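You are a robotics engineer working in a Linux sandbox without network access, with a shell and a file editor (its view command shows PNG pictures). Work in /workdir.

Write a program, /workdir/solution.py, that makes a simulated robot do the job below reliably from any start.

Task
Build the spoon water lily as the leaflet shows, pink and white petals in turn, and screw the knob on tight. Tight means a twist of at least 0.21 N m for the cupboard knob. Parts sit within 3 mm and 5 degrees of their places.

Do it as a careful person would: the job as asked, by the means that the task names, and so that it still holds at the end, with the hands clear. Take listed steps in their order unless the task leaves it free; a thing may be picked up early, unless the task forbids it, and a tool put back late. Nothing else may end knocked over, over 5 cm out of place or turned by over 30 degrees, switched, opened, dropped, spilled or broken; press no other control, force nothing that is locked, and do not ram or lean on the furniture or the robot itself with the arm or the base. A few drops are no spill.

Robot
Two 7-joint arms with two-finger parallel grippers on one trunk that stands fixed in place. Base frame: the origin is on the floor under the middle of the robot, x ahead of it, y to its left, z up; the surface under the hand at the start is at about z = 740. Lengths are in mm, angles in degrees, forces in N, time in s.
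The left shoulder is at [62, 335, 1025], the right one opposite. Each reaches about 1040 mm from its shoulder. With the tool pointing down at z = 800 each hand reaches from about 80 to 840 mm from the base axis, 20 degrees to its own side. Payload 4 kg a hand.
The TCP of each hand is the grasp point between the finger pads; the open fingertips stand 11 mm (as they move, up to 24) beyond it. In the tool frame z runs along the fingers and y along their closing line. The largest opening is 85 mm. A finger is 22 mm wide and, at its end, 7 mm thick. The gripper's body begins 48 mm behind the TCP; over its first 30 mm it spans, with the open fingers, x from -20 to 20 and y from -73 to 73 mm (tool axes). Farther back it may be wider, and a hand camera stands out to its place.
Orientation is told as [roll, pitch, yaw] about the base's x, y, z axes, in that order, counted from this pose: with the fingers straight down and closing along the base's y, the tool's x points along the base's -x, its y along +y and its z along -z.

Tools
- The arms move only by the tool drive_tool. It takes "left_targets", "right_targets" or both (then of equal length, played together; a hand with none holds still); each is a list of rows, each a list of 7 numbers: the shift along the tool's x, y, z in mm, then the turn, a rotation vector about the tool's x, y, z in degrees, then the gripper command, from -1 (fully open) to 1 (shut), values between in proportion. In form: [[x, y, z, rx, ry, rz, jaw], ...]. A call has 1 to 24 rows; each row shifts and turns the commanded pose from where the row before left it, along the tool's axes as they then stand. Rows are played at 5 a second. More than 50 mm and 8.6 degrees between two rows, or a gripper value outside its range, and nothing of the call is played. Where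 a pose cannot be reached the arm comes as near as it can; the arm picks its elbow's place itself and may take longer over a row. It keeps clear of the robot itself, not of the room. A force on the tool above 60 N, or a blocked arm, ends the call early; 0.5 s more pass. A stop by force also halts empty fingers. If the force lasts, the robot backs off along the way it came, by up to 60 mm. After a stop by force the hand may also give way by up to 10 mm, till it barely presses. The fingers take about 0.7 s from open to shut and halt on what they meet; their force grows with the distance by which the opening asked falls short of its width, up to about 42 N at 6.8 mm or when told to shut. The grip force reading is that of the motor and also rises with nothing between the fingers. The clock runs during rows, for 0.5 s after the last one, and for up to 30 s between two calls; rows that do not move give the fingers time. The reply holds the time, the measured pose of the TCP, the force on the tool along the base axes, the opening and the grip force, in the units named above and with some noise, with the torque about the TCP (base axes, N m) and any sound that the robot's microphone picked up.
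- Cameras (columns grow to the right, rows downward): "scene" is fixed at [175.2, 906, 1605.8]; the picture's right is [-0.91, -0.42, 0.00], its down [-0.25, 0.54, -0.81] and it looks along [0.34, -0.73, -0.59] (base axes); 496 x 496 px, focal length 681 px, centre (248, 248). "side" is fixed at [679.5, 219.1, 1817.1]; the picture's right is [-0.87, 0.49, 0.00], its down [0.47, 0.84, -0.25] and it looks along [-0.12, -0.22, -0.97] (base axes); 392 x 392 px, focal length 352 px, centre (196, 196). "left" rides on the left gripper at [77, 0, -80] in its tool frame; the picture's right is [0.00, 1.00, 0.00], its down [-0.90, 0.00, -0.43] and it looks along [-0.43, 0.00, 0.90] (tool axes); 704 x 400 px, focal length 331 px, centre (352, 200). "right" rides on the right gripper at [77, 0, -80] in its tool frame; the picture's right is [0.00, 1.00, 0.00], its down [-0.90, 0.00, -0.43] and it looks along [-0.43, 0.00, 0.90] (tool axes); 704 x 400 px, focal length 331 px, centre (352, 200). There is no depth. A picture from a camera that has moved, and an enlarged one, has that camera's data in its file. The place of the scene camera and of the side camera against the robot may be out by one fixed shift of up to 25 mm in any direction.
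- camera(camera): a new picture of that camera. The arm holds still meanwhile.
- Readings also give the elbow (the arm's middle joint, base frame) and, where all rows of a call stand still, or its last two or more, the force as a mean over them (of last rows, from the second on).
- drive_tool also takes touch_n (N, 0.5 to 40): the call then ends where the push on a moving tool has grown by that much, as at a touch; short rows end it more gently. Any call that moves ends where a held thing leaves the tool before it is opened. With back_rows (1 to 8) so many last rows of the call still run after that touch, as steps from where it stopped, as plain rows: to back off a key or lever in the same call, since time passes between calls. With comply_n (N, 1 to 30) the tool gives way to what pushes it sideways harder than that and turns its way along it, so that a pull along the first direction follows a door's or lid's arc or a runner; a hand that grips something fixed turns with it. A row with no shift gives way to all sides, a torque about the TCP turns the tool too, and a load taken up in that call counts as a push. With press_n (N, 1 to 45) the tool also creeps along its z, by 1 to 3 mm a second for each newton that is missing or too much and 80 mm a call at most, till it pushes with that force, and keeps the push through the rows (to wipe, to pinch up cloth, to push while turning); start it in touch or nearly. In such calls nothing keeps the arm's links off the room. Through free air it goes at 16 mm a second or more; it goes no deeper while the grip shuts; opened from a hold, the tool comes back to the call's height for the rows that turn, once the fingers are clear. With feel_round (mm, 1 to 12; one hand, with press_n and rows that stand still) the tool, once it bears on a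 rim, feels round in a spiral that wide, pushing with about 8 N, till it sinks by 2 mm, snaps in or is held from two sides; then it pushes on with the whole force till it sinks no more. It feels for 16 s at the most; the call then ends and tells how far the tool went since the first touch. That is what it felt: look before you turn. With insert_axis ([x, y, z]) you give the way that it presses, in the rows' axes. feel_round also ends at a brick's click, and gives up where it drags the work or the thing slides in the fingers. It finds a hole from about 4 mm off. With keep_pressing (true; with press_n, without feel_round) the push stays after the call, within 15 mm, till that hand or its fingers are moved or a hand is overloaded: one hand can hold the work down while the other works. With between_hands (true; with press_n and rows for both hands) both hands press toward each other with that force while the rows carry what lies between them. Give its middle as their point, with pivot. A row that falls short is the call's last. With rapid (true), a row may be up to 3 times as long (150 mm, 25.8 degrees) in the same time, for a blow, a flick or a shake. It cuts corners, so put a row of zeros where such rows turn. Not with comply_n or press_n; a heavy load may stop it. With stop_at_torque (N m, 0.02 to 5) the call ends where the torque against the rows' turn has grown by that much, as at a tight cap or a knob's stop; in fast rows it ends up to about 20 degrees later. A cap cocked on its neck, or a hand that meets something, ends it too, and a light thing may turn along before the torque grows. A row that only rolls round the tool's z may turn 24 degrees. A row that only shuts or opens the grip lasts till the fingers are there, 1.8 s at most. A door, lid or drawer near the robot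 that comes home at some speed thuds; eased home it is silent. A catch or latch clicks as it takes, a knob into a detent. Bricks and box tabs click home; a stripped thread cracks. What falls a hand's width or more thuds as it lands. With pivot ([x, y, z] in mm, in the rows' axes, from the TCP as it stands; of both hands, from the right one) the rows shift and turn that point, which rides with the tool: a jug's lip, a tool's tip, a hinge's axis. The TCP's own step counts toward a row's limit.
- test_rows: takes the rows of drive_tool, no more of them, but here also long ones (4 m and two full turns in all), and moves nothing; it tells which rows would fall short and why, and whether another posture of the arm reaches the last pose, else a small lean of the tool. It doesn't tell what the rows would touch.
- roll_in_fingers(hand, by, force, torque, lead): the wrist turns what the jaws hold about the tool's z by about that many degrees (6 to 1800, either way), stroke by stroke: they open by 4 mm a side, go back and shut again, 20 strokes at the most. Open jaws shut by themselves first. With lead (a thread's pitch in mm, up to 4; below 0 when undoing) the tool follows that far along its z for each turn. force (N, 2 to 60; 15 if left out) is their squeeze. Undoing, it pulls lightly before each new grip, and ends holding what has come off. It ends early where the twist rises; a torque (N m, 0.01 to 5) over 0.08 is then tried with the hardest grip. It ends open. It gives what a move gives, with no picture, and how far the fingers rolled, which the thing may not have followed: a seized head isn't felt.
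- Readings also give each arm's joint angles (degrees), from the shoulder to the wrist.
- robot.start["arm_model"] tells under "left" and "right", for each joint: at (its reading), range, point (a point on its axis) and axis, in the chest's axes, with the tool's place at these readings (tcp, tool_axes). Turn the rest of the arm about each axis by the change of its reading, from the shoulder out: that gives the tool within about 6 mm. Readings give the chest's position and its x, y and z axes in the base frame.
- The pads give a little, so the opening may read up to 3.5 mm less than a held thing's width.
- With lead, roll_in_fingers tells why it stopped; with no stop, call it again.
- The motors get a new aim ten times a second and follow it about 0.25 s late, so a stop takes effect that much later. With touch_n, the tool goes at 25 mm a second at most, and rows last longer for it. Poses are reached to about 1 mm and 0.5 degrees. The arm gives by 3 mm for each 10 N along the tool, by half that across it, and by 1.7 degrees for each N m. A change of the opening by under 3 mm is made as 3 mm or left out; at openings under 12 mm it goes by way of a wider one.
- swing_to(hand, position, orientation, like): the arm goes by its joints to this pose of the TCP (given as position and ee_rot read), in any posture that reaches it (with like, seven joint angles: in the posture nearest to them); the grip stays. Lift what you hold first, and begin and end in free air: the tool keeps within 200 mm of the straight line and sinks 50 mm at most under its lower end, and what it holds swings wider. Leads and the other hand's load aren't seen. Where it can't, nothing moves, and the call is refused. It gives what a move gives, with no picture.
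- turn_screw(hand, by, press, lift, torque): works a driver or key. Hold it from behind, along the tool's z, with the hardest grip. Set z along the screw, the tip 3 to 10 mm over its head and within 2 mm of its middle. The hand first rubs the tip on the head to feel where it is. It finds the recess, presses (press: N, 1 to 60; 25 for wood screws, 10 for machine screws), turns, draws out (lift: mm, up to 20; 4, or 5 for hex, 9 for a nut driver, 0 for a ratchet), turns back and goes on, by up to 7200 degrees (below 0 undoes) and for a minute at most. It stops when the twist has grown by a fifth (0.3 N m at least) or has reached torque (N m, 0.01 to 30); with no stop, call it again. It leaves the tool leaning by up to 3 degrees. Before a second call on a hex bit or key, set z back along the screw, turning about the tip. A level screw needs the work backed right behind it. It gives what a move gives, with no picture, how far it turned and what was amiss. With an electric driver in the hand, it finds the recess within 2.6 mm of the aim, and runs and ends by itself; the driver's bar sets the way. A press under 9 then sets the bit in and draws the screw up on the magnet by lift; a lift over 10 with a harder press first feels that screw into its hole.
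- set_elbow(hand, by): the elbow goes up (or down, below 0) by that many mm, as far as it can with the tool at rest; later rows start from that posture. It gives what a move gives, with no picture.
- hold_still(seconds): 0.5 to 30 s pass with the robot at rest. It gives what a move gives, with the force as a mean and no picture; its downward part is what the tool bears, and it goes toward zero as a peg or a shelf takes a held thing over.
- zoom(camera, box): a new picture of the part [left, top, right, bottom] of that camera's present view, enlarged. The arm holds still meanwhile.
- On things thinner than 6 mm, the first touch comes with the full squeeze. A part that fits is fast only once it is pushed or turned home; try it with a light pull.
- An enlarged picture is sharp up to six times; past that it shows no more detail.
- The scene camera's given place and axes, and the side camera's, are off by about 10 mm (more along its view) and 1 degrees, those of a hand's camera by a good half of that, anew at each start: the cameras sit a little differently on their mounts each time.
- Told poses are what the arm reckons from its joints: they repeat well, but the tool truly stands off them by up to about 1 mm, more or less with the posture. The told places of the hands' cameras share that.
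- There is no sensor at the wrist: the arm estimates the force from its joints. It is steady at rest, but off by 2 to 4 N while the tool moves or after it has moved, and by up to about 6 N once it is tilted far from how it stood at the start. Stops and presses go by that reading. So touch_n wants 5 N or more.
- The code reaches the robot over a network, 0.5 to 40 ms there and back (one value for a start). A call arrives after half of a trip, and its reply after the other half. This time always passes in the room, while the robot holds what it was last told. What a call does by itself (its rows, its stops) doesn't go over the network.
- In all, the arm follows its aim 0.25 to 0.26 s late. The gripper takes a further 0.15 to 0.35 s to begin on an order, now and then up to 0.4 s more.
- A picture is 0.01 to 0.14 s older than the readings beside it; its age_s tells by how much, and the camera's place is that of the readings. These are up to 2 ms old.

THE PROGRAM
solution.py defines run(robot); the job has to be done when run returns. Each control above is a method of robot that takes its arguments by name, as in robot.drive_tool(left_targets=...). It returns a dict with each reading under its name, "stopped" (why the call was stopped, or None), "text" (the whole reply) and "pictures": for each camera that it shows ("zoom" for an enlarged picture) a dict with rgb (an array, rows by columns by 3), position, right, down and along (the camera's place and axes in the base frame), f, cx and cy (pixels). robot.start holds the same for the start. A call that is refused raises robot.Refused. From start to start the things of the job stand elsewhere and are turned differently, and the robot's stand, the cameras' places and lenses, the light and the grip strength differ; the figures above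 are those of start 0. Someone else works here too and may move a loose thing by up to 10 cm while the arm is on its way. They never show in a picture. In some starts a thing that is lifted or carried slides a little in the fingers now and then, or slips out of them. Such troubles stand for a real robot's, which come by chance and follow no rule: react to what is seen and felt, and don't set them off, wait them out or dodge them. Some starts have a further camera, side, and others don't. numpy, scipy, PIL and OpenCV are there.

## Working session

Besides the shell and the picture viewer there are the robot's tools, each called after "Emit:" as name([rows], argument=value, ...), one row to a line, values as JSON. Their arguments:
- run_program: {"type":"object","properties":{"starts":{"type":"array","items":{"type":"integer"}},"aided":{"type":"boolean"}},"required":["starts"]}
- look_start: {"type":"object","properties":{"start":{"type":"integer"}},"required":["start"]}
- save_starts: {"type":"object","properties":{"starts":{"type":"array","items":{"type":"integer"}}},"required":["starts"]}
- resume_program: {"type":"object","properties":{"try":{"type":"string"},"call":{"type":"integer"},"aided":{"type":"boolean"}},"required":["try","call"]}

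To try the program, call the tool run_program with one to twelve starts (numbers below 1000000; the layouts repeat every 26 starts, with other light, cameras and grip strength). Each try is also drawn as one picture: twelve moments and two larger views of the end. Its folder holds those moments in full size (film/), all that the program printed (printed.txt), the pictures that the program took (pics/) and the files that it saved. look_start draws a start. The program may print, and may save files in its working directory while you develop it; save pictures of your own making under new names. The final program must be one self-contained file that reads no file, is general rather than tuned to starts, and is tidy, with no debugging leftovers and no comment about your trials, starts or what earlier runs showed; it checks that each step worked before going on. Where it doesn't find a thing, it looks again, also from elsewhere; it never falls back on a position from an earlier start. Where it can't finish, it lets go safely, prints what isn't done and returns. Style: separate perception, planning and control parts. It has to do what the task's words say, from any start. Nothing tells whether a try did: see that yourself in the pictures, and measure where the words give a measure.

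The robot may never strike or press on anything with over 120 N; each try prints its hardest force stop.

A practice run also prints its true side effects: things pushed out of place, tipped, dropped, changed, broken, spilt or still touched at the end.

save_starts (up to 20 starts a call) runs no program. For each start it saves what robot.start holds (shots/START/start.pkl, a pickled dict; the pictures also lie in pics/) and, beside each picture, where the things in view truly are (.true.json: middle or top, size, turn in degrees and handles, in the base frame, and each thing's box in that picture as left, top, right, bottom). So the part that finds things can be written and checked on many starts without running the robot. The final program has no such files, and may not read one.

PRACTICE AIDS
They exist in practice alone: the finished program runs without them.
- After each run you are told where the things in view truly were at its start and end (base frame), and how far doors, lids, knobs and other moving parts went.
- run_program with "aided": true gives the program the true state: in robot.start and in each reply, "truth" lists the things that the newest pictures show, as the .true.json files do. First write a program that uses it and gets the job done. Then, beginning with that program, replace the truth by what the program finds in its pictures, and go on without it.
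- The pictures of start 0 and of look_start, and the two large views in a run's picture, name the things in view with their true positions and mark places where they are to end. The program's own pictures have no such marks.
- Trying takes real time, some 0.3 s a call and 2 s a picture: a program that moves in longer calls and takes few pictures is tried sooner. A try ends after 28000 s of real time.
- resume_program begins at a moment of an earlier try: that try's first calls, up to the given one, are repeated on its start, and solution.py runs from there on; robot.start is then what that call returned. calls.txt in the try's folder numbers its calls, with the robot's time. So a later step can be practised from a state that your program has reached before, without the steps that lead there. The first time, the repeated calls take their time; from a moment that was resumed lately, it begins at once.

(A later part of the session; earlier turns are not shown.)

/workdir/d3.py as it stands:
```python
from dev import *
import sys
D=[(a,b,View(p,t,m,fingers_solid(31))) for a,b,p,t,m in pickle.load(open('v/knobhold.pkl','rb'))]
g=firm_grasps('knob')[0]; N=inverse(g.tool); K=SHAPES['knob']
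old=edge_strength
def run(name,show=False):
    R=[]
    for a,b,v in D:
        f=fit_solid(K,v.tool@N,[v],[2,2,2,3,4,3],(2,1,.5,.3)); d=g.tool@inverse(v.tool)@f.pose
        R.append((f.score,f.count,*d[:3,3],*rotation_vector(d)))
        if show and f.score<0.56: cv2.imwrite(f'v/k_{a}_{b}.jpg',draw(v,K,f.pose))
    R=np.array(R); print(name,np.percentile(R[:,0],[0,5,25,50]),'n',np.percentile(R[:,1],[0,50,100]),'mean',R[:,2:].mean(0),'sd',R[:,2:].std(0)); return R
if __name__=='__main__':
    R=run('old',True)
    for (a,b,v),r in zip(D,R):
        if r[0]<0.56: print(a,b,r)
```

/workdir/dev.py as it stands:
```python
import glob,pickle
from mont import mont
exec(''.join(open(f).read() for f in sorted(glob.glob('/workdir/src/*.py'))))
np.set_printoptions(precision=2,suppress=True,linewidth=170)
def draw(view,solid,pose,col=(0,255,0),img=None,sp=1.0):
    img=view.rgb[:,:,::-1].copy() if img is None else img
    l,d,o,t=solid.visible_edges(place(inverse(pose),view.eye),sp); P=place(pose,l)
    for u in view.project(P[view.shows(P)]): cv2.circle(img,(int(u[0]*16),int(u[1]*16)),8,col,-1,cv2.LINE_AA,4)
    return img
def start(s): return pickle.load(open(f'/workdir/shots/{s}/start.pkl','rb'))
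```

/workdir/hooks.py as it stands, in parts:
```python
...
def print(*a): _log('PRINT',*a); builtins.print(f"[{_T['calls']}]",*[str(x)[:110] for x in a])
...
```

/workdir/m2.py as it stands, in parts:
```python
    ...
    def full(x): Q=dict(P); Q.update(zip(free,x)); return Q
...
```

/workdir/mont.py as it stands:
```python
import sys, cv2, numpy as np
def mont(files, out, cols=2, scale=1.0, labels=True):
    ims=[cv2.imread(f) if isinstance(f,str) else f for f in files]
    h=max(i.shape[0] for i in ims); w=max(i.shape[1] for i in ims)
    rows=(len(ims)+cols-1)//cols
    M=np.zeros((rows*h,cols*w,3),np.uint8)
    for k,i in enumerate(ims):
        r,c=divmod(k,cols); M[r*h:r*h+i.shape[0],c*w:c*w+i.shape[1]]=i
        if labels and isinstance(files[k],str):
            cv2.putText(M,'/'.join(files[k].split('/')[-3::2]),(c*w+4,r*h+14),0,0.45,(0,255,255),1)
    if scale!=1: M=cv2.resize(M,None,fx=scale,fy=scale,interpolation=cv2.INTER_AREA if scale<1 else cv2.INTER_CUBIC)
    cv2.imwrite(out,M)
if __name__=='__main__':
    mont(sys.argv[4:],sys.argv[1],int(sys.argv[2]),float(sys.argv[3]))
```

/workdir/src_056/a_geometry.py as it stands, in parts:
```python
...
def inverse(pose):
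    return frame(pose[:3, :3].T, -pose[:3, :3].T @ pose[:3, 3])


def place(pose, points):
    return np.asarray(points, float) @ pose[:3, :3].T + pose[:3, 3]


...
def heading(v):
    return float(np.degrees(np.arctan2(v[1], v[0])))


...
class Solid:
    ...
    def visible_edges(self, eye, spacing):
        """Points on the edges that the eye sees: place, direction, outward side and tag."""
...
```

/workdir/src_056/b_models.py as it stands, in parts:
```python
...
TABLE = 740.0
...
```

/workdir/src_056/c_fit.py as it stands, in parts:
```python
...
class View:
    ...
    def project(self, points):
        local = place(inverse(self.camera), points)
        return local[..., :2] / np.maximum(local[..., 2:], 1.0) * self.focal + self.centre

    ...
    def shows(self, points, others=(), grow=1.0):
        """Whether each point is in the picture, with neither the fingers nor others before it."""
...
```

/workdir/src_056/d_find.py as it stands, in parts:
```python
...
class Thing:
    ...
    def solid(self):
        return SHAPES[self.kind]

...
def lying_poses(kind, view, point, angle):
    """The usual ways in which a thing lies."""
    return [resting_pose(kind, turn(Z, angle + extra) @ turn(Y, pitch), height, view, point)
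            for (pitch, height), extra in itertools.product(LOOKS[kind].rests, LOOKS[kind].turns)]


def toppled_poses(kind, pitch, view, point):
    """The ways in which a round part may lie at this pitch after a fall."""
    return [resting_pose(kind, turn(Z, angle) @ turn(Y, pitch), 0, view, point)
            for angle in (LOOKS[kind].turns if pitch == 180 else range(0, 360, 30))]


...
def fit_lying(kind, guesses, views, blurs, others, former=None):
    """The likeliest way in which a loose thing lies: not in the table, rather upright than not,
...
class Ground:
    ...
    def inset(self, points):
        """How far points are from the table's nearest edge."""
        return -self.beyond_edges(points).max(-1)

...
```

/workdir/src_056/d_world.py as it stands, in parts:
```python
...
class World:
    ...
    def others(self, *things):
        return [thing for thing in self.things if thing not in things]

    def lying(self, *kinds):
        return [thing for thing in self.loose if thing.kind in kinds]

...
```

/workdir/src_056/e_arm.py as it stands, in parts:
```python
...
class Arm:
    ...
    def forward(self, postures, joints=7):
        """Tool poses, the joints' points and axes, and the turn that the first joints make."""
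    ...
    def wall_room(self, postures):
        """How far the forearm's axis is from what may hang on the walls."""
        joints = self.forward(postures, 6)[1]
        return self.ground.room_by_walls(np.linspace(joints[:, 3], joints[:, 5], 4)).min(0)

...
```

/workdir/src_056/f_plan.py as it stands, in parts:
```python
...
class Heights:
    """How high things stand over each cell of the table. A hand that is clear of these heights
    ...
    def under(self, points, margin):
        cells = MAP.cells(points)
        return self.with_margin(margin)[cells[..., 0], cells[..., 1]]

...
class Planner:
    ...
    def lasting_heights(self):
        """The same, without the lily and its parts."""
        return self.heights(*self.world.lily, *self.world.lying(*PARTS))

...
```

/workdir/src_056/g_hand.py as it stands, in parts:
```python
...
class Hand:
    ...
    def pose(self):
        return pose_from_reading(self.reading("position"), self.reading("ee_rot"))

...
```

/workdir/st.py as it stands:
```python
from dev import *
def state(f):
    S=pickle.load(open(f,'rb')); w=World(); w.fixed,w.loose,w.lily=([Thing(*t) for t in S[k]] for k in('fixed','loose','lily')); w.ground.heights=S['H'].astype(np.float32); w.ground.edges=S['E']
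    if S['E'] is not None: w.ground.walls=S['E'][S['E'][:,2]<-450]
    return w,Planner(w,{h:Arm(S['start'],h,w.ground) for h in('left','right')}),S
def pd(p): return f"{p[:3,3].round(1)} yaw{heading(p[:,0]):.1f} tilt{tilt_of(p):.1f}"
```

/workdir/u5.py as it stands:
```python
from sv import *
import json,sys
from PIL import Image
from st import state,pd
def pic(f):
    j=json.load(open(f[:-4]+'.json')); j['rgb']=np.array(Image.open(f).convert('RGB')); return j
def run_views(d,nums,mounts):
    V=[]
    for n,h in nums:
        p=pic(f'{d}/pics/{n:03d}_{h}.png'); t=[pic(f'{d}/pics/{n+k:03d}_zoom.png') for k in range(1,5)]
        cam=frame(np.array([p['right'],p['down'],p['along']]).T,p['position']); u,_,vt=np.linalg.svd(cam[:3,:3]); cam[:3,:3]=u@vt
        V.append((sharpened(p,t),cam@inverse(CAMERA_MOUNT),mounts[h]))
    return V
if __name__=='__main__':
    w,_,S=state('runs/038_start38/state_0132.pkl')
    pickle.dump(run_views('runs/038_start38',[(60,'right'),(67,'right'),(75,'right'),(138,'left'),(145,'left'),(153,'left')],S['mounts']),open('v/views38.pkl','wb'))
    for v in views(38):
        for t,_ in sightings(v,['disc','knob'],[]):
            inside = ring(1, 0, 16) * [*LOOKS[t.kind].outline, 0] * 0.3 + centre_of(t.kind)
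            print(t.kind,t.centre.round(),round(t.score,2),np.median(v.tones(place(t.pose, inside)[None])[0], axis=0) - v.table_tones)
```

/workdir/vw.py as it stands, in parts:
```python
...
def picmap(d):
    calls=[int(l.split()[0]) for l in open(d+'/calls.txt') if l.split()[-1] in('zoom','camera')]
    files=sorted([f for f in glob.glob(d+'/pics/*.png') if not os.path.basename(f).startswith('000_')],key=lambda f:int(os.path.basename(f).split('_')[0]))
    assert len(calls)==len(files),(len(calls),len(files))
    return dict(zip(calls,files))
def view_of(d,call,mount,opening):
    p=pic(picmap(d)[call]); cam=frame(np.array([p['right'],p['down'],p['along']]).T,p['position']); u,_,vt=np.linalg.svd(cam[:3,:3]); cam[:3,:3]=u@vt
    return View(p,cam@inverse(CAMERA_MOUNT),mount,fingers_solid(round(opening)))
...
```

```bash
cd /workdir && cat > d9.py <<'E'
from st import *
w,P,S=state('runs/056_start174/state_1100.pkl'); a=P.arms['right']
for q in ([-20,69,-4,37,-11,64,68],[-20,69,-4,37,-11,66,68],[-19,68,-4,36,-11,67,67]):
    T,J,_,_=a.forward(np.array([q],float)); print(T[0,:3,3].round(),J[0,[1,3,5,6]].round(),a.wall_room(np.array([q],float)))
print(w.ground.edges,w.ground.walls)
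E
python d9.py; grep -n "def room_by_walls" -A14 src/*.py; ls runs/056_start174/pics | awk -F_ '$1+0>0' | sed -n '1,3p'; grep -h "leant\|struck\|blocked" runs/0[3-5]*/log.txt | grep call | cut -c1-230
```

```text
[ 793. -503.  794.] [[  58. -335. 1025.]
 [ 427. -469. 1176.]
 [ 717. -554. 1090.]
 [ 758. -526.  930.]] [205.34]
[ 783. -498.  793.] [[  58. -335. 1025.]
 [ 427. -469. 1176.]
 [ 717. -554. 1090.]
 [ 753. -524.  929.]] [205.34]
[ 791. -487.  811.] [[  58. -335. 1025.]
 [ 427. -462. 1183.]
 [ 721. -543. 1108.]
 [ 759. -513.  947.]] [199.51]
[[   -1.      -0.04   213.25]
 [    1.      -0.   -1032.5 ]
 [   -1.       0.     232.5 ]
 [   -1.       0.     234.38]
 [   -0.12     0.99  -721.93]
 [    0.       1.    -822.5 ]
 [    0.12     0.99  -919.41]
 [   -0.16     0.99  -693.35]
 [    0.99    -0.12 -1091.2 ]
 [   -0.02    -1.    -572.02]
 [   -0.14     0.99  -703.5 ]
 [   -0.14     0.99  -702.16]
 [    0.08    -1.    -662.66]
 [    0.37    -0.93  -917.8 ]
 [    0.      -1.    -592.5 ]
 [   -0.02    -1.    -572.85]] [[    1.      -0.   -1032.5 ]
 [   -0.12     0.99  -721.93]
 [    0.       1.    -822.5 ]
 [    0.12     0.99  -919.41]
 [   -0.16     0.99  -693.35]
 [    0.99    -0.12 -1091.2 ]
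 [   -0.02    -1.    -572.02]
 [   -0.14     0.99  -703.5 ]
 [   -0.14     0.99  -702.16]
 [    0.08    -1.    -662.66]
 [    0.37    -0.93  -917.8 ]
 [    0.      -1.    -592.5 ]
 [   -0.02    -1.    -572.85]]
src/d_find.py:337:    def room_by_walls(self, points):
src/d_find.py-338-        """How far points are from the space along the walls in which hooks and rails may hang."""
src/d_find.py-339-        depth, lowest = self.FITTINGS
src/d_find.py-340-        aside = -(points[..., :2] @ self.walls[:, :2].T + self.walls[:, 2]).max(-1) - depth
src/d_find.py-341-        return np.hypot(np.maximum(aside, 0), np.maximum(lowest - points[..., 2], 0))
src/d_find.py-342-
src/d_find.py-343-    def explain(self, thing):
src/d_find.py-344-        """What stood unknown at the place of a newly found thing was that thing."""
src/d_find.py-345-        near = np.linalg.norm((self.grid.points(0) - thing.middle)[..., :2], axis=2) < thing.solid.radius + 25
src/d_find.py-346-        self.heights[near & (self.heights < self.WALL)] = 0
src/d_find.py-347-
src/d_find.py-348-    def unknown_places(self):
src/d_find.py-349-        """The middles of the unknown things, the nearest to the robot first."""
src/d_find.py-350-        unknown = (0 < self.heights) & (self.heights < self.WALL)
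src/d_find.py-351-        middles = cv2.connectedComponentsWithStats(unknown.astype(np.uint8))[3]
009_right.json
009_right.png
010_zoom.json
[129 221s]    call drive_tool {} stopped: stopped in row 3 (left hand): the arm was blocked {'stops so far': 1, 'stopped in row 3 (left hand)': 'the arm was blocked; the commanded pose is now the measured one'} [739.7, 126.4, 834.
[131 224s]    call drive_tool {} stopped: stopped in row 5 (left hand): the arm was blocked {'stops so far': 2, 'stopped in row 5 (left hand)': 'the arm was blocked; the commanded pose is now the measured one'} [699.4, 138.3, 844.
[133 228s]    call drive_tool {} stopped: stopped in row 5 (left hand): the arm was blocked {'stops so far': 3, 'stopped in row 5 (left hand)': 'the arm was blocked; the commanded pose is now the measured one'} [661.8, 151.3, 874.
[123 205s]    call drive_tool {} stopped: stopped in row 3 (left hand): the arm was blocked {'stops so far': 1, 'stopped in row 3 (left hand)': 'the arm was blocked; the commanded pose is now the measured one'} [687.2, 77.9, 835.4
[125 208s]    call drive_tool {} stopped: stopped in row 5 (left hand): the arm was blocked {'stops so far': 2, 'stopped in row 5 (left hand)': 'the arm was blocked; the commanded pose is now the measured one'} [646.9, 94.4, 847.7
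[153 257s]    call drive_tool {'touch_n': 14} stopped: stopped in row 8 (right hand): the arm was blocked (upper arm on something outside) {'the right upper arm leant on something, up to 66 N': '', 'stops so far': 1} [405.0, -382.
[1101 1451s]    call drive_tool {} stopped: stopped in row 3 (right hand): the arm was blocked {'the right forearm leant on something, up to 37 N': '', 'stops so far': 1} [786.7, -490.7, 794.8] [-0.3, 0.4, -1.8] 16.8 [0.12, 0.16, 
[1103 1455s]    call drive_tool {} stopped: stopped in row 2 (right hand): the arm was blocked {'the right forearm leant on something, up to 25 N': '', 'stops so far': 2} [786.8, -490.1, 807.9] [-1.2, -0.2, -0.5] 16.8 [0.09, -0.01
```

View /workdir/runs/056_start174/film/00_0s.png

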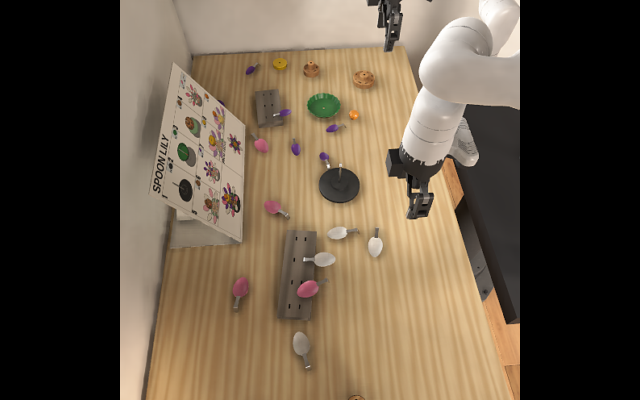

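```bash
cd /workdir && sed -n '/^class Ground/,$p' src/d_find.py; cat > d9.py <<'E'
from st import *
import glob
for f in sorted(glob.glob('runs/056_start1*')):
    w,P,S=state(sorted(glob.glob(f+'/state_*'))[-1]); H=P.lasting_heights()
    out=[]
    for x in (400,550,717,850):
        ys=np.arange(-400,-800,-1); pts=np.c_[np.full(len(ys),x),ys,np.full(len(ys),0)]
        h=H.under(pts,Heights.NONE)-TABLE; out.append(ys[np.argmax(h>340)] if (h>340).any() else None)
    ys=np.arange(-400,-800,-1); ins=w.ground.inset(np.c_[np.full(len(ys),717),ys,np.full(len(ys),740)])
    print(f[-3:],out,'edge at x717',ys[np.argmax(ins<0)], 'walls',ys[np.argmax((np.c_[np.full(len(ys),717),ys]@w.ground.walls[:,:2].T+w.ground.walls[:,2]).max(1)>0)])
E
python d9.py
```

```text
class Ground:
    """The bare table, and how high walls and unknown things may stand on it."""

    TALLEST, WALL = 200, 1000
    FITTINGS = (90, 1380)       # how far they may stand out from a wall, and from what height on
    SURELY_FREE = (790, 510)    # the space ahead and to each side that the robot stands in

    def __init__(self):
        self.grid = Grid(*ROOM, 5.0)
        self.heights, self.edges, self.walls = np.zeros(self.grid.shape, np.float32), None, None

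    def enclose(self, walls):
        self.walls = np.array(walls, float)
        self.heights[(self.grid.points(0)[..., :2] @ self.walls[:, :2].T + self.walls[:, 2] > 0).any(2)] = self.WALL

    def glance(self, views):
        """Till the table is measured, the arms keep to as much of its breadth as these views show."""
        (ahead, aside), points = self.SURELY_FREE, self.grid.points(TABLE)
        seen = points[opened(self.seen_bare(views, points), 9)][:, 1]
        self.enclose([[1, 0, -ahead]] + [[0, side, -np.max(side * seen - 25, initial=aside)] for side in (-1, 1)])

    def measure(self, views, things):
        points = self.grid.points(TABLE)
        bare = largest_patch(opened(self.seen_bare(views, points), 3))
        self.edges = ConvexHull(points[bare][:, :2]).equations
        beyond = self.beyond_edges(points)
        doubtful = ~bare & (beyond.max(2) < -15)
        doubtful[doubtful] = np.any([view.shows(points[doubtful], as_obstacles(things), 8.0) for view in views], axis=0)
        unknown = opened(doubtful, 3)
        self.heights[:] = 0
        for height in range(10, self.TALLEST + 1, 10):
            self.heights[unknown] = height
            unknown &= ~self.seen_bare(views, points + height * Z)
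        self.enclose(self.edges[self.edges[:, 2] < -450])

    def room_by_walls(self, points):
        """How far points are from the space along the walls in which hooks and rails may hang."""
        depth, lowest = self.FITTINGS
        aside = -(points[..., :2] @ self.walls[:, :2].T + self.walls[:, 2]).max(-1) - depth
        return np.hypot(np.maximum(aside, 0), np.maximum(lowest - points[..., 2], 0))

    def explain(self, thing):
        """What stood unknown at the place of a newly found thing was that thing."""
        near = np.linalg.norm((self.grid.points(0) - thing.middle)[..., :2], axis=2) < thing.solid.radius + 25
        self.heights[near & (self.heights < self.WALL)] = 0

    def unknown_places(self):
        """The middles of the unknown things, the nearest to the robot first."""
        unknown = (0 < self.heights) & (self.heights < self.WALL)
        middles = cv2.connectedComponentsWithStats(unknown.astype(np.uint8))[3]
        points = [np.r_[self.grid.low + (middle[::-1] + 0.5) * self.grid.cell, TABLE] for middle in middles[1:]]
        return sorted(points, key=np.linalg.norm)

    def beyond_edges(self, points):
        return points[..., :2] @ self.edges[:, :2].T + self.edges[:, 2]

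    def inset(self, points):
        """How far points are from the table's nearest edge."""
        return -self.beyond_edges(points).max(-1)

    @staticmethod
    def seen_bare(views, points):
        """Whether in some view the line of sight through each point ends on the table."""
        return np.any([view.overlooks(points) & view.shows_wood(points) for view in views], axis=0)
168 [np.int64(-721), np.int64(-731), np.int64(-731), np.int64(-731)] edge at x717 -728 walls -728
169 [np.int64(-581), np.int64(-586), np.int64(-586), np.int64(-586)] edge at x717 -587 walls -587
170 [np.int64(-716), np.int64(-731), np.int64(-731), np.int64(-731)] edge at x717 -728 walls -728
171 [np.int64(-581), np.int64(-586), np.int64(-586), np.int64(-586)] edge at x717 -583 walls -583
172 [np.int64(-681), np.int64(-686), np.int64(-686), np.int64(-686)] edge at x717 -686 walls -686
173 [np.int64(-581), np.int64(-581), np.int64(-581), np.int64(-581)] edge at x717 -578 walls -578
174 [np.int64(-581), np.int64(-586), np.int64(-591), np.int64(-591)] edge at x717 -589 walls -589
175 [np.int64(-536), np.int64(-536), np.int64(-541), np.int64(-541)] edge at x717 -540 walls -540
176 [np.int64(-631), np.int64(-636), np.int64(-636), np.int64(-641)] edge at x717 -637 walls -637
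177 [np.int64(-631), np.int64(-631), np.int64(-631), np.int64(-631)] edge at x717 -628 walls -628
178 [np.int64(-586), np.int64(-591), np.int64(-591), np.int64(-591)] edge at x717 -588 walls -588
179 [np.int64(-541), np.int64(-541), np.int64(-541), np.int64(-541)] edge at x717 -538 walls -538
```

```bash
cd /workdir && sed -n '60,300p' src/d_find.py
```

```text
        return place(self.pose, self.solid.points)

    @property
    def middle(self):
        return place(self.pose, self.solid.middle)

    @property
    def centre(self):
        return place(self.pose, centre_of(self.kind))


def gap_between(thing, pose):
    """How far the points of a thing are, at the most, from where this pose puts them."""
    return np.linalg.norm(place(pose, thing.solid.points) - thing.points, axis=1).max()


class Grid:
    """Square cells over the table."""

    def __init__(self, low, high, cell):
        self.low, self.cell = np.array(low, float), cell
        self.shape = tuple(np.ceil((high - self.low) / cell).astype(int))

    def points(self, z):
        cells = np.indices(self.shape).transpose(1, 2, 0)
        return np.dstack([self.low + (cells + 0.5) * self.cell, np.full(self.shape, z)])

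    def cells(self, points):
        return np.clip(((points[..., :2] - self.low) / self.cell).astype(int), 0, np.array(self.shape) - 1)


class TopView:
    """The tones that some views show, redrawn as from straight above."""

    CELL = 2.0

    def __init__(self, views, z=TABLE + 12):
        rim = np.vstack([view.at_height(corners(*zip((0, 0), view.size), [0])[:, :2], z) for view in views])
        low, high = np.clip([rim.min(0)[:2], rim.max(0)[:2]], *ROOM)
        self.points = Grid(low, high + 4 * self.CELL, self.CELL).points(z)
        total, count = 0.0, 0
        for view in views:
            seen = view.overlooks(self.points)
            total, count = total + (view.tones(self.points) - view.table_tones) * seen[..., None], count + seen
        self.tones = (total / np.maximum(count, 1)[..., None]).astype(np.float32)
        self.seen = cv2.erode((count > 0).astype(np.uint8), np.ones((5, 5), np.uint8))

    def match(self, contrast, line, angles, blur):
        """The best places and turns for a line that has more of the contrast on its left."""
        blur /= self.CELL
        slopes = np.stack(np.gradient(cv2.GaussianBlur(self.tones @ np.float32(contrast), (0, 0), blur)))
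        slopes *= self.seen / np.sqrt((slopes ** 2).sum(0) + (0.035 / blur) ** 2)
        responses = []
        for angle in angles:
            turned = place(turn(Z, angle), line) / self.CELL
            spots, index = along_segments(turned[:-1], turned[1:], 0.5)
            inward = np.cross(Z, unit(np.diff(turned, axis=0)))[index] / len(index)
            reach = int(np.abs(spots).max()) + 2
            kernels = np.zeros((2 * reach + 1, 2 * reach + 1, 3), np.float32)
            np.add.at(kernels, tuple((spots[:, :2].round().astype(int) + reach).T), inward)
            responses.append(sum(cv2.filter2D(slopes[k], -1, kernels[..., k], borderType=cv2.BORDER_CONSTANT)
                                 for k in (0, 1)))
        best, which = np.max(responses, axis=0), np.argmax(responses, axis=0)
        peaks = np.argwhere((best == cv2.dilate(best, np.ones((21, 21), np.uint8))) & (best > 0.4))
        peaks = sorted(map(tuple, peaks), key=lambda cell: -best[cell])
        return [(self.points[cell], angles[which[cell]]) for cell in peaks]

    def spot(self, kind, outline):
        """The places and turns at which a kind of thing may show with that outline."""
        if "rack" in kind:
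            line, angles = corners([-1, 1], [-1, 1], [0])[[0, 2, 3, 1, 0]], range(0, 180, 5)
        else:
            line, angles = ring(1, 0)[[*range(32), 0]], range(0, 180, 15 if np.ptp(outline) else 180)
        return self.match(LOOKS[kind].contrast, line * [*outline, 0] / 2, angles, min(outline) / 18)


def hub_for(kind):
    return "small hub" if kind == "teaspoon" else "large hub"


def centre_of(kind):
    """The point of a thing that lies in the middle of its outline."""
    solid = SHAPES[kind]
    return solid.bowl[:3, 3] if isinstance(solid, Spoon) else solid.middle * [1, 1, 0] + 12 * Z


def resting_pose(kind, turned, height, view, point):
    """The pose of a thing so turned and so high over the table that the view shows it at that point."""
    pose = shift(0, 0, height - height_over_table(kind, turned)) @ turned
    centre = place(pose, centre_of(kind))
    return shift(view.at_height(view.project(point), centre[2]) - centre) @ pose


def lying_poses(kind, view, point, angle):
    """The usual ways in which a thing lies."""
    return [resting_pose(kind, turn(Z, angle + extra) @ turn(Y, pitch), height, view, point)
            for (pitch, height), extra in itertools.product(LOOKS[kind].rests, LOOKS[kind].turns)]


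def toppled_poses(kind, pitch, view, point):
    """The ways in which a round part may lie at this pitch after a fall."""
    return [resting_pose(kind, turn(Z, angle) @ turn(Y, pitch), 0, view, point)
            for angle in (LOOKS[kind].turns if pitch == 180 else range(0, 360, 30))]


def tumbled_poses(spoon):
    """Poses of a spoon with its bowl where it seems to be, tipped every way."""
    return [shift(spoon.centre) @ turn(Z, heading(spoon.pose[:, 0]) + angle) @ turn(Y, pitch) @ turn(X, roll)
            @ inverse(spoon.solid.bowl) for angle in (0, 180) for pitch in (-25, 5, 35) for roll in range(0, 360, 45)]


def has_colour(kind, view, pose, outline):
    inside = ring(1, 0, 16) * [*outline, 0] * 0.3 + centre_of(kind)
    return LOOKS[kind].suits(np.median(view.tones(place(pose, inside)[None])[0], axis=0) - view.table_tones)


def as_obstacles(things):
    return [(thing.solid, thing.pose) for thing in things]


def height_over_table(kind, pose):
    return place(pose, SHAPES[kind].points)[:, 2].min() - TABLE


def settled(kind, pose):
    """The pose of a lying thing, freed of what can only be an error of measurement."""
    if "spoon" not in kind and not 8 < tilt_of(pose) < 172:
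        pose = shift(pose[:3, 3]) @ turn(Z, heading(pose[:, 0])) @ turn(X, 180 * (tilt_of(pose) > 90))
    return raised(pose, max(-height_over_table(kind, pose), 0))


def grounded(thing, view):
    """A view tells depth worst: a thing that seems to hover just over the table lies farther down."""
    height, way = height_over_table(thing.kind, thing.pose), unit(thing.centre - view.eye) - Z
    return shift(way * (1 - height) / way[2]) @ thing.pose if 1 < height < 7 else thing.pose


def is_toppled(thing):
    return tilt_of(thing.pose) > (90 if "spoon" in thing.kind else 20)


def lying_slack(thing, doubt):
    """How far off a lying thing may be: spoons and toppled parts can lie askew, all else lies flat."""
    askew = "spoon" in thing.kind or is_toppled(thing)
    return doubt * np.array([1, 1, 1, 1.2, 1.5, 2] if askew else [2, 2, 0.4, 0.15, 0.15, 2])


def fit_lying(kind, guesses, views, blurs, others, former=None):
    """The likeliest way in which a loose thing lies: not in the table, rather upright than not,
    and rather as it was thought to lie."""
    def doubt(pose):
        return (0.005 * max(-3 - height_over_table(kind, pose), 0) + 0.04 * (tilt_of(pose) > 90)
                + (0.02 if former and gap_between(former, pose) > 8 else 0))

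    blurs, slack = (SHAPES[kind].radius / 11, *blurs), lying_slack(Thing(kind, guesses[0]), 4)
    fit = best_fit(SHAPES[kind], guesses, views, slack, blurs, as_obstacles(others), doubt=doubt)
    return Thing(kind, settled(kind, fit.pose), fit.score, (fit.score - FOUND) * fit.count)


def or_toppled(thing, seen_in, views, blurs, others):
    """A round part as it has been fitted, or toppled if that suits the views better."""
    pitches = LOOKS[thing.kind].topples
    other = max((fit_lying(thing.kind, toppled_poses(thing.kind, pitch, seen_in, thing.centre), views, blurs, others)
                 for pitch in pitches), key=lambda other: other.score, default=thing)
    unpropped = any(abs(tilt_of(other.pose) - pitch) < 6 for pitch in pitches)
    return other if other.score > 0.65 and other.evidence > (1.15 if unpropped else 1.6) * thing.evidence else thing


def refit_lying(thing, seen_in, views, blurs, others):
    """The same for a thing that one view has shown at about its place."""
    guesses = lying_poses(thing.kind, seen_in, thing.centre, heading(thing.pose[:, 0]))
    seen = fit_lying(thing.kind, guesses + [thing.pose], views, blurs, others, thing if len(views) == 1 else None)
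    if "spoon" in thing.kind and seen.score < SURE:
        other = fit_lying(thing.kind, tumbled_poses(seen), views, blurs, others)
        seen = other if other.score > seen.score + 0.05 else seen
    return or_toppled(seen, seen_in, views, blurs, others)


def stands_in_line(thing, point, view):
    back = inverse(thing.pose)
    return thing.solid.hides(place(back, [point - 30 * unit(view.eye - point)]), place(back, view.eye))[0]


def sightings(view, kinds, known):
    """Loose things of these kinds in a view, other than the known things."""
    def candidates(kind, outline, covers):
        guesses = (lying_poses(kind, view, point, angle) for point, angle in top.spot(kind, outline)
                   if not any(stands_in_line(thing, point, view) for thing in covers))
        likely = (poses for poses in guesses if has_colour(kind, view, poses[0], outline))
        for poses in itertools.islice(likely, LOOKS[kind].count + 3):
            thing = fit_lying(kind, poses, [view], blurs, covers)
            thing = thing if thing.score > SURE else or_toppled(thing, view, [view], blurs, covers)
            if thing.score > FOUND:
                yield thing

    top, blurs, found = TopView([view]), (2, 1.2, 0.8, 0.5), []
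    for kind in kinds:
        looks, covers = LOOKS[kind], [thing for thing in known if "rack" not in thing.kind or "rack" in kind]
        things = list(candidates(kind, looks.outline, covers))
        if looks.edgewise and all(thing.score < SURE for thing in things):
            things += filter(is_toppled, candidates(kind, looks.edgewise, covers))
        found += things
    return [(thing, view) for thing in found]


def same_place(a, b):
    """Whether two sightings must be of one thing."""
    if ("rack" in a.kind) != ("rack" in b.kind):
        return False
    return np.linalg.norm((a.centre - b.centre)[:2]) < 0.35 * (LOOKS[a.kind].outline[1] + LOOKS[b.kind].outline[1])


def merged(found, views, known):
    """The best sightings, as many of each kind as are still missing, fitted to all views at once."""
    chosen = []
    for thing, view in sorted(found, key=lambda sighting: -sighting[0].score):
        have = known + [other for other, _ in chosen]
        if (sum(other.kind == thing.kind for other in have) < LOOKS[thing.kind].count
                and not any(same_place(thing, other) for other, _ in chosen)):
            chosen.append((thing, view))
    return [refit_lying(thing, view, [view for view in views if view.frames(thing.points).any()], (2.5, 1.5, 1),
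                        known + [other for other, _ in chosen if other is not thing]) for thing, view in chosen]


def find_leaflet(views):
    edge = np.array([[0.0, 210, 0], [0, -210, 0]])
    guesses = [shift(*point[:2], TABLE) @ turn(Z, angle) @ shift(0, aside, 0)
               for point, angle in TopView(views).match((0, 0, -1), edge, range(-40, 41, 2), 3)[:8]
               for aside in (-30, 0, 30)]
    fit = guesses and best_fit(SHAPES["leaflet"], guesses, views, [15, 30, 3, 0.5, 2, 4], (10, 5, 3, 2))
    return [Thing("leaflet", fit.pose, fit.score)] if fit and fit.score > FOUND else []


def largest_patch(mask):
    _, labels, stats, _ = cv2.connectedComponentsWithStats(mask.astype(np.uint8))
    return labels == 1 + stats[1:, cv2.CC_STAT_AREA].argmax()


def opened(mask, size):
    return cv2.morphologyEx(mask.astype(np.uint8), cv2.MORPH_OPEN, np.ones((size, size), np.uint8)) > 0
```

```bash
cd /workdir && python lg.py -b runs/056_start169 runs/056_start171 runs/056_start173 | cut -c1-170 | grep -v 'PRINT\| call '
```

```text
== runs/056_start169
     109 174s survey missing [] cpu95
343 l pink (752,-77) t24 p5 l29 CLEAR w10 sN c0.1 cl.80[0.3,3.1,1.2|4.2,-0.8,0.6]
490 l pink (489,170) t23 p5 l28 s2 c0.7
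530 l pink (641,65) t23 p5 l28 CLEAR w10 sN c1.7 ch.65[1.1,-1.0,-2.9|-3.9,-3.6,0.2]
     578 854s review +pink spoon [402.2 163.2 762.4] yaw44.3 tilt166.8 s0.84
756 l white (567,290) t24 p-5 l20 s7 c2.0
769 l white (568,290) t23 p-5 l19 s7 c3.6 T
     784 1128s LOSE white spoon [568.2 290.5 741.5] yaw90.4 tilt23.5 opening 18.8
801 l white (568,290) t23 p-5 l18 s7 c4.7
898 l pink (402,163) t167 p-145 l48 RELAY w10 s6 c4.7
     943 1335s review +pink spoon [348. 175.2 761.7] yaw6.1 tilt167.1 s0.85
943 l pink (348,175) t167 p160 l7 RELAY w10 s6 c5.2
     988 1387s review +pink spoon [480.7 249.8 762.1] yaw89.8 tilt167.6 s0.84
988 r pink (480,249) t168 p-130 l62 RELAY w10 s6 c4.4
1087 r small (598,-369) t0 p-0 l0 sN c0.0 ch.84[0.1,0.1,0.3|-0.2,-0.2,3.2] in[0.4,-0.1,-2.0] ok.83[0.6,0.1,-1.3|0.1]
1305 r teaspoon (705,-317) t4 p-5 l4 RELAY w28 s3 c3.8 cl.80[-1.3,1.8,-3.4|3.0,0.9,0.4]
1321 r teaspoon (703,-317) t4 p-4 l0 DRAG w0 sN c5.8
     1340 1910s push pull [-136. 0. 0.] 
1571 r knob (540,-101) t0 p-0 l0 sN c0.0 ch.74[-0.8,-1.1,1.1|-0.4,0.0,-0.4] ch.68[0.1,-0.6,0.6|-1.3,-0.2,4.7] T ch.74[0.3,0.1,0.2|-0.5,-1.3,3.0] T
     1659 2503s tighten 0.312 d=[ 1.9 0.79 -1.19] r=[-0.1 0.4 35.3] 
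== runs/056_start171
     108 168s survey missing [] cpu86
108 l tin (537,-223) t0 p21 l33 sN c0.1 ch.65[-0.1,0.0,1.8|-2.1,1.6,-0.3] in[-0.4,-0.3,-1.9] ok.60[0.1,-0.3,-1.5|0.2]
     208 343s LOSE pink spoon [370.5 275.7 740.3] yaw-0.8 tilt22.5 opening 18.1 close_in!.16
     226 358s review -teaspoon [616. 21.7 740.4] yaw161.4 tilt20.6; +pink spoon [530.4 453.3 740.2] yaw-114.3 tilt23.7 s0.83; +teaspoon [618.7 24.8 741.6] yaw159.7 tilt28
441 l pink (586,412) t22 p5 l27 s5 c1.1 close_in!.78
537 l pink (530,453) t24 p5 l29 s7 c0.4 close_in!.79
673 r small (533,-379) t0 p-0 l0 sN c0.3
918 r teaspoon (749,-121) t5 p-0 l5 RELAY w8 s2 c1.4 cl.78[0.7,-1.4,-5.6|-3.6,-0.6,-1.0] ch.65[-1.0,0.5,3.1|0.0,4.0,-0.2]
1001 r teaspoon (756,-238) t28 p-43 l18 DRAG w0 sN c5.7
     1020 1423s push pull [ 20.68 -103.96 0. ] 
1197 r knob (508,-29) t0 p-0 l0 sN c0.0 close_in!.62
1207 l knob (510,-29) t180 p-126 l63 CLEAR w31 sN c7.6 close_in!.61
1219 l knob (508,-29) t0 p-0 l0 sN c1.0
1272 l knob (582,59) t0 p-0 l0 sN c0.0 T T
     1357 2031s tighten 0.359 d=[-0.73 -0.23 -0.01] r=[ 0. -0.2 36. ] 
== runs/056_start173
     100 159s survey missing [] cpu93
100 l stand (695,75) t0 p-0 l0 DRAG w6 sN c1.0
     127 232s find_lily d=[-0.21 0.5 0.68] r=[-0. 0.1 0. ] score 0.84 n172 
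     142 243s drag pull [-21.65 12.5 0. ] moved {'stand': array([-21.7, 12.3, 0. ])} 
142 l tin (540,-248) t0 p21 l33 sN c0.1 ch.66[0.4,1.2,1.3|-1.6,0.8,-0.1] in[-0.8,-0.1,-1.8] ok.63[-1.1,-0.3,-1.1|0.5]
269 l long (640,286) t0 p-0 l0 DRAG w80 sN c6.2
     308 474s drag pull [-25. 0. 0.] moved {'stand': array([-21.7, 12.3, 0. ]), 'long rack': array([-24.4, -0.1, 0. ])} 
523 l white (549,161) t22 p15 l36 s2 c0.9
     547 801s REFUSED swing_to it found no way there; nothing moved from [ 3.1 26.9 -0.3 126.8 -99.8 23. -45.4] [526.2 182.1 871.7] {'position': array([574.63, 55.5 , 901
609 l long (615,286) t0 p-0 l0 DRAG w80 sN c6.0
     647 935s drag pull [25. 0. 0.] moved {'stand': array([-21.7, 12.3, 0. ]), 'long rack': array([ 1. , -0.5, 0. ])} 
778 l teaspoon (629,-234) t30 p5 l34 s1 c1.7
     793 1136s LOSE teaspoon [ 627.5 -236. 741.6] yaw77.8 tilt29.5 opening 17.3
849 l teaspoon (627,-236) t28 p-0 l28 s5 c3.1 T
     867 1230s LOSE teaspoon [ 627.6 -236.2 741.6] yaw77.7 tilt29.6 opening 17.3
887 l teaspoon (627,-236) t28 p-0 l28 s5 c4.1 in[0.0,-0.7,-1.7] ok.78[-1.2,-0.1,0.1|2.4]
1115 r teaspoon (659,-304) t4 p-0 l4 RELAY w8 s4 c1.0 ch.79[-0.2,0.6,2.0|0.3,1.0,-0.6]
1259 r knob (368,-356) t0 p10 l10 RELAY w31 sN c0.3 ch.73[1.1,-0.6,1.6|-0.2,0.5,-0.3]
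1309 l knob (478,0) t0 p-0 l0 sN c0.3 T in[0.1,-0.8,-0.2]
     1397 2075s tighten 0.291 d=[-0.32 0.02 0.3 ] r=[ 0.1 -0.2 51.9] 
```

```bash
cd /workdir && grep -n '^\[1\(19[0-9]\|2[0-3][0-9]\) ' runs/056_start171/log.txt | cut -c1-200; grep -n '^\[7\(7[0-9]\|[89][0-9]\) \|^\[8[0-9][0-9] ' runs/056_start173/log.txt | cut -c1-220; ls runs/056_start171/fit_12[01]*; ls runs/056_start173/fit_07[89]*; cat d4.py | head -30
```

```text
273:[1192 1616s]    insert slot None lean 10 d=[ 0.65 -0.26 -0.5 ] r=[ 0.3 -0.2 -0.4] F=[-0.7, 0.0, 5.0]  
274:[1195 1620s]    let_go [390.7 116.7 829.4] yaw-0.4 tilt0.3  
275:[1197 1621s]    confirm d=[ 0.48 -0.45 -0.91] r=[ 0.1  0.3 -0.1] score 0.80 n124 
276:[1197 1621s] TAKE right knob [508.9 -29.6 740.9] yaw45.5 tilt0.0 pitch-0 roll-0 w31 lean0 direct slot None cost 0.0
277:[1206 1632s]    close_in FAIL score 0.62 n135 [498.9 -21.4 747.5] yaw-48.1 tilt55.8
278:[1206 1632s] PRINT Trying again: the knob lies otherwise than it seemed.
279:[1206 1632s]    at right [ 34.  45.   1.  85.  -1.  50. -77.] [509. -30. 809.] open 42.9
280:[1207 1635s] TAKE left knob [510.2 -29.9 771.7] yaw-179.1 tilt180.0 pitch-126 roll39 w31 lean63 CLEAR slot None cost 7.6
281:[1218 1659s]    close_in FAIL score 0.61 n165 [497.6 -30.3 747.8] yaw-6.8 tilt45.9
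282:[1218 1659s] PRINT Trying again: the knob lies otherwise than it seemed.
283:[1218 1659s]    at left [ 12.  77.  -2.  47. -48.  96. 134.] [521. -19. 799.] open 43.3
284:[1219 1662s] TAKE left knob [508.4 -29.6 741.7] yaw-179.4 tilt0.0 pitch-0 roll-0 w31 lean0 direct slot None cost 1.0
285:[1231 1684s]    close_in d=[-1.35  0.01 -0.65] r=[ 0.  -0.   0.1] score 0.75 n179 
157:[771 1108s]    measure_base d=[-0.16 -0.59  0.21] r=[-0.  -0.  -0.2] score 0.78 n58 
158:[773 1112s]    insert slot 3 lean 5 d=[ 0.4  -0.49 -1.51] r=[-0.1 -0.  -0.2] F=[-2.6, 0.0, 4.1]  
159:[776 1116s]    let_go [672.5  67.9 800.9] yaw-90.9 tilt0.2  
160:[778 1116s]    confirm d=[ 0.49 -0.48 -0.26] r=[-0.4  1.1 -0.1] score 0.77 n157 
161:[778 1116s] TAKE left teaspoon [ 629.9 -234.8  740.7] yaw77.1 tilt29.6 pitch5 roll-0 w8 lean34 direct slot 1 cost 1.7
162:[790 1132s]    close_in d=[-1.95  2.05  0.43] r=[2.9 0.9 0.8] score 0.79 n202 
163:[793 1136s]    LOSE teaspoon [ 627.5 -236.   741.6] yaw77.8 tilt29.5 opening 17.3
164:[793 1136s] PRINT Trying again: the teaspoon can't be reached: the fingers met something.
165:[793 1136s]    at left [ 30.  68.  -7.  52. -31.  44.  88.] [ 627. -209.  778.] open 17.3
166:[812 1154s]    review +teaspoon [ 627.5 -236.   740.5] yaw78.1 tilt28.5 s0.84
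167:[812 1154s]    look_over [ 633. -190.  749.] []  cpu3
168:[812 1154s] TAKE right teaspoon [ 884.5 -306.9  741.2] yaw170.8 tilt27.9 pitch10 roll-0 w8 lean38 direct slot 2 cost 2.1
169:[823 1172s]    close_in d=[-0.61 -0.99 -0.29] r=[-2.1  0.4 -0.4] score 0.81 n223 
170:[829 1179s]    check_hold d=[-0.35 -0.04  0.26] r=[ 0.1 -0.4 -0.1] score 0.72 n27 
171:[829 1179s]    take width 7.9  
172:[834 1186s]    measure_base d=[0.05 0.07 0.47] r=[ 0.  -0.  -0.3] score 0.83 n336 
173:[836 1187s]    check_hold d=[ 0.07  0.07 -0.06] r=[ 0.1 -0.1 -0.2] score 0.72 n25 
174:[840 1192s]    check_hold d=[-0.2  -0.01  0.2 ] r=[ 0.1  0.1 -0. ] score 0.72 n26 
175:[842 1193s]    measure_base d=[ 0.25  0.02 -0.17] r=[-0.  0.  0.] score 0.83 n355 
176:[844 1197s]    insert slot 2 lean 10 d=[ 0.06 -0.58 -1.18] r=[-0.1  0.   0. ] F=[-0.7, -0.7, 6.9]  
177:[847 1201s]    let_go [655.3  79.4 801.6] yaw-150.9 tilt0.1  
178:[849 1202s]    confirm d=[-1.67  0.17  0.87] r=[-0.1  3.4  0.4] score 0.79 n68 
179:[849 1202s] TAKE left teaspoon [ 627.5 -236.   740.5] yaw78.1 tilt28.5 pitch-0 roll-0 w8 lean28 direct slot 5 cost 3.1
180:[863 1224s]    close_in d=[-0.68 -0.24  0.84] r=[-1.9  0.7 -0.2] score 0.80 n245 
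181:[867 1228s]    call drive_tool {'touch_n': 7} stopped: stopped in row 6 (left hand): touch {} [626.8, -209.4, 778.4] [-2.3, 0.5, 3.4] 17.3 [0.2, -0.18, -0.04]
182:[867 1230s]    LOSE teaspoon [ 627.6 -236.2  741.6] yaw77.7 tilt29.6 opening 17.3
183:[867 1230s] PRINT Trying again: the teaspoon can't be reached: the fingers met something.
184:[867 1230s]    at left [ 34.  68.  -4.  48. -25.  46.  80.] [ 627. -209.  778.] open 17.3
185:[887 1250s]    review +teaspoon [ 627.3 -236.2  740.5] yaw78.0 tilt28.5 s0.84
186:[887 1250s]    look_over [ 633. -190.  749.] []  
187:[887 1250s] TAKE left teaspoon [ 627.3 -236.2  740.5] yaw78.0 tilt28.5 pitch-0 roll-0 w8 lean28 direct slot 5 cost 4.1
188:[898 1271s]    close_in d=[-0.61 -0.47  0.83] r=[-1.7  0.7 -0.1] score 0.81 n243 
runs/056_start171/fit_1206_close_in_FAIL.jpg
runs/056_start171/fit_1218_close_in_FAIL.jpg
runs/056_start173/fit_0790_close_in.jpg
import d3,dev
from dev import *
from vw import view_of,takes,state
import os
def variant(k,m):
    def f(tags,slopes):
        s=d3.old(tags,slopes); light,red,yellow=slopes.transpose(2,0,1); plain=np.sqrt(light**2+2*red**2+2*yellow**2)
        return np.where((tags=='orange')[:,None],np.maximum(s,np.maximum(k*plain,-m*light)),s)
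    return f
C=[]
for d in sorted(glob.glob('runs/05[13]_*')):
    for t in takes(d):
        if t['kind']!='knob' or t['pitch'] or d.endswith('141'): continue
        c=[c for c,l in t['lines'] if l.startswith('close_in')]
        if not c: continue
        from vw import picmap
        w,_,S=state(f"{d}/state_{t['call']:04d}.pkl"); k,=w.lying('knob'); calls=[x for x in picmap(d) if t['call']<x<=c[0]]
        C.append((d[-3:],calls[1],view_of(d,calls[1],S['mounts'][t['hand']],43),k,w.others(k),d.endswith('155') and t['call']>1450))
for k,m in((0,0),(.3,0),(.5,0),(0,.6),(0,1)):
    dev.edge_strength=variant(k,m); d3.run(f'{k} {m}')
    out=[]
    for a,c,v,t,others,inv in C:
        if not inv and c%3: continue
        b=(2,1,.5,.3); up=fit_lying(t.kind,lying_poses(t.kind,v,t.centre,heading(t.pose[:,0]))+[t.pose],[v],b,others,t)
        o=fit_lying(t.kind,toppled_poses(t.kind,v,up.centre),[v],b,others)
        out.append(f"{'INV' if inv else ''}{up.score:.2f}/{o.score:.2f}@{tilt_of(o.pose):.0f}")
    print(' '.join(out))
```

```bash
cd /workdir && cat vw.py | head -40; cat > d10.py <<'E'
from vw import *
d='runs/056_start171'; w,_,S=state(f"{d}/state_1197.pkl"); t,=w.lying('knob'); others=w.others(t)
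calls=[x for x in picmap(d) if 1197<x<=1206]; print(calls)
v=view_of(d,calls[-1],S['mounts']['right'],43); b=(2,1,.5,.3)
up=fit_lying(t.kind,lying_poses(t.kind,v,t.centre,heading(t.pose[:,0]))+[t.pose],[v],b,others,t)
R=[up]+[fit_lying(t.kind,toppled_poses(t.kind,p,v,up.centre),[v],b,others) for p in (180,90,59)]
ims=[]
for r in R:
    print(pd(r.pose),'%.2f %.0f'%(r.score,r.evidence))
    img=v.rgb[:,:,::-1].copy(); l,_,_,_=r.solid.visible_edges(place(inverse(r.pose),v.eye),1.0); P=place(r.pose,l)
    for u in v.project(P[v.shows(P)]): cv2.circle(img,(int(u[0]*16),int(u[1]*16)),16,(0,255,0),-1,cv2.LINE_AA,4)
    ims.append(img[:,150:550])
cv2.imwrite('v/o.png',np.hstack([v.rgb[:,150:550,::-1]]+ims[:2]))
E
python d10.py; python mont.py v/o2.png 2 1 runs/056_start173/fit_0790_close_in.jpg runs/056_start173/fit_0863_close_in.jpg
```

```text
from u5 import *
import re,os,functools
@functools.cache
def picmap(d):
    calls=[int(l.split()[0]) for l in open(d+'/calls.txt') if l.split()[-1] in('zoom','camera')]
    files=sorted([f for f in glob.glob(d+'/pics/*.png') if not os.path.basename(f).startswith('000_')],key=lambda f:int(os.path.basename(f).split('_')[0]))
    assert len(calls)==len(files),(len(calls),len(files))
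    return dict(zip(calls,files))
def view_of(d,call,mount,opening):
    p=pic(picmap(d)[call]); cam=frame(np.array([p['right'],p['down'],p['along']]).T,p['position']); u,_,vt=np.linalg.svd(cam[:3,:3]); cam[:3,:3]=u@vt
    return View(p,cam@inverse(CAMERA_MOUNT),mount,fingers_solid(round(opening)))
def takes(d):
    out=[]
    for l in open(d+'/log.txt'):
        m=re.match(r'\[(\d+) \d+s\] TAKE (\w+) ([a-z ]+) \[(.*?)\].* pitch([-\d]+) roll([-\d]+) w(\d+) ',l)
        if m: out.append(dict(call=int(m[1]),hand=m[2],kind=m[3],pitch=int(m[5]),roll=int(m[6]),w=int(m[7]),lines=[],head=l.strip()))
        elif out: out[-1]['lines'].append((int(l[1:].split()[0]),l.split('] ',1)[1].strip()))
    return out
if __name__=='__main__':
    S=collections.defaultdict(list)
    for d in sorted(glob.glob('runs/05[13]_*')):
        for t in takes(d):
            for c,l in t['lines']:
                if l.startswith('check_hold'):
                    sc=float(re.search(r'score ([\d.]+)',l)[1]); S[t['kind']].append(sc)
                    if ('UNFIRM' in l or sc<0.6) and not(d.endswith('155') and c>1200): print(d[-3:],c,t['kind'],t['pitch'],t['roll'],t['w'],l[10:])
    for k,v in S.items(): print(k,len(v),np.percentile(v,[0,2,10,50,90]))
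[1203, 1206]
[509.7 -28.  741.7] yaw45.3 tilt0.0 0.75 30
[511.1 -29.1 772.4] yaw-179.1 tilt180.0 0.66 44
[499.4 -17.7 752.3] yaw-45.1 tilt76.8 0.57 10
[499.5 -20.6 747.1] yaw-47.3 tilt52.7 0.62 16
```

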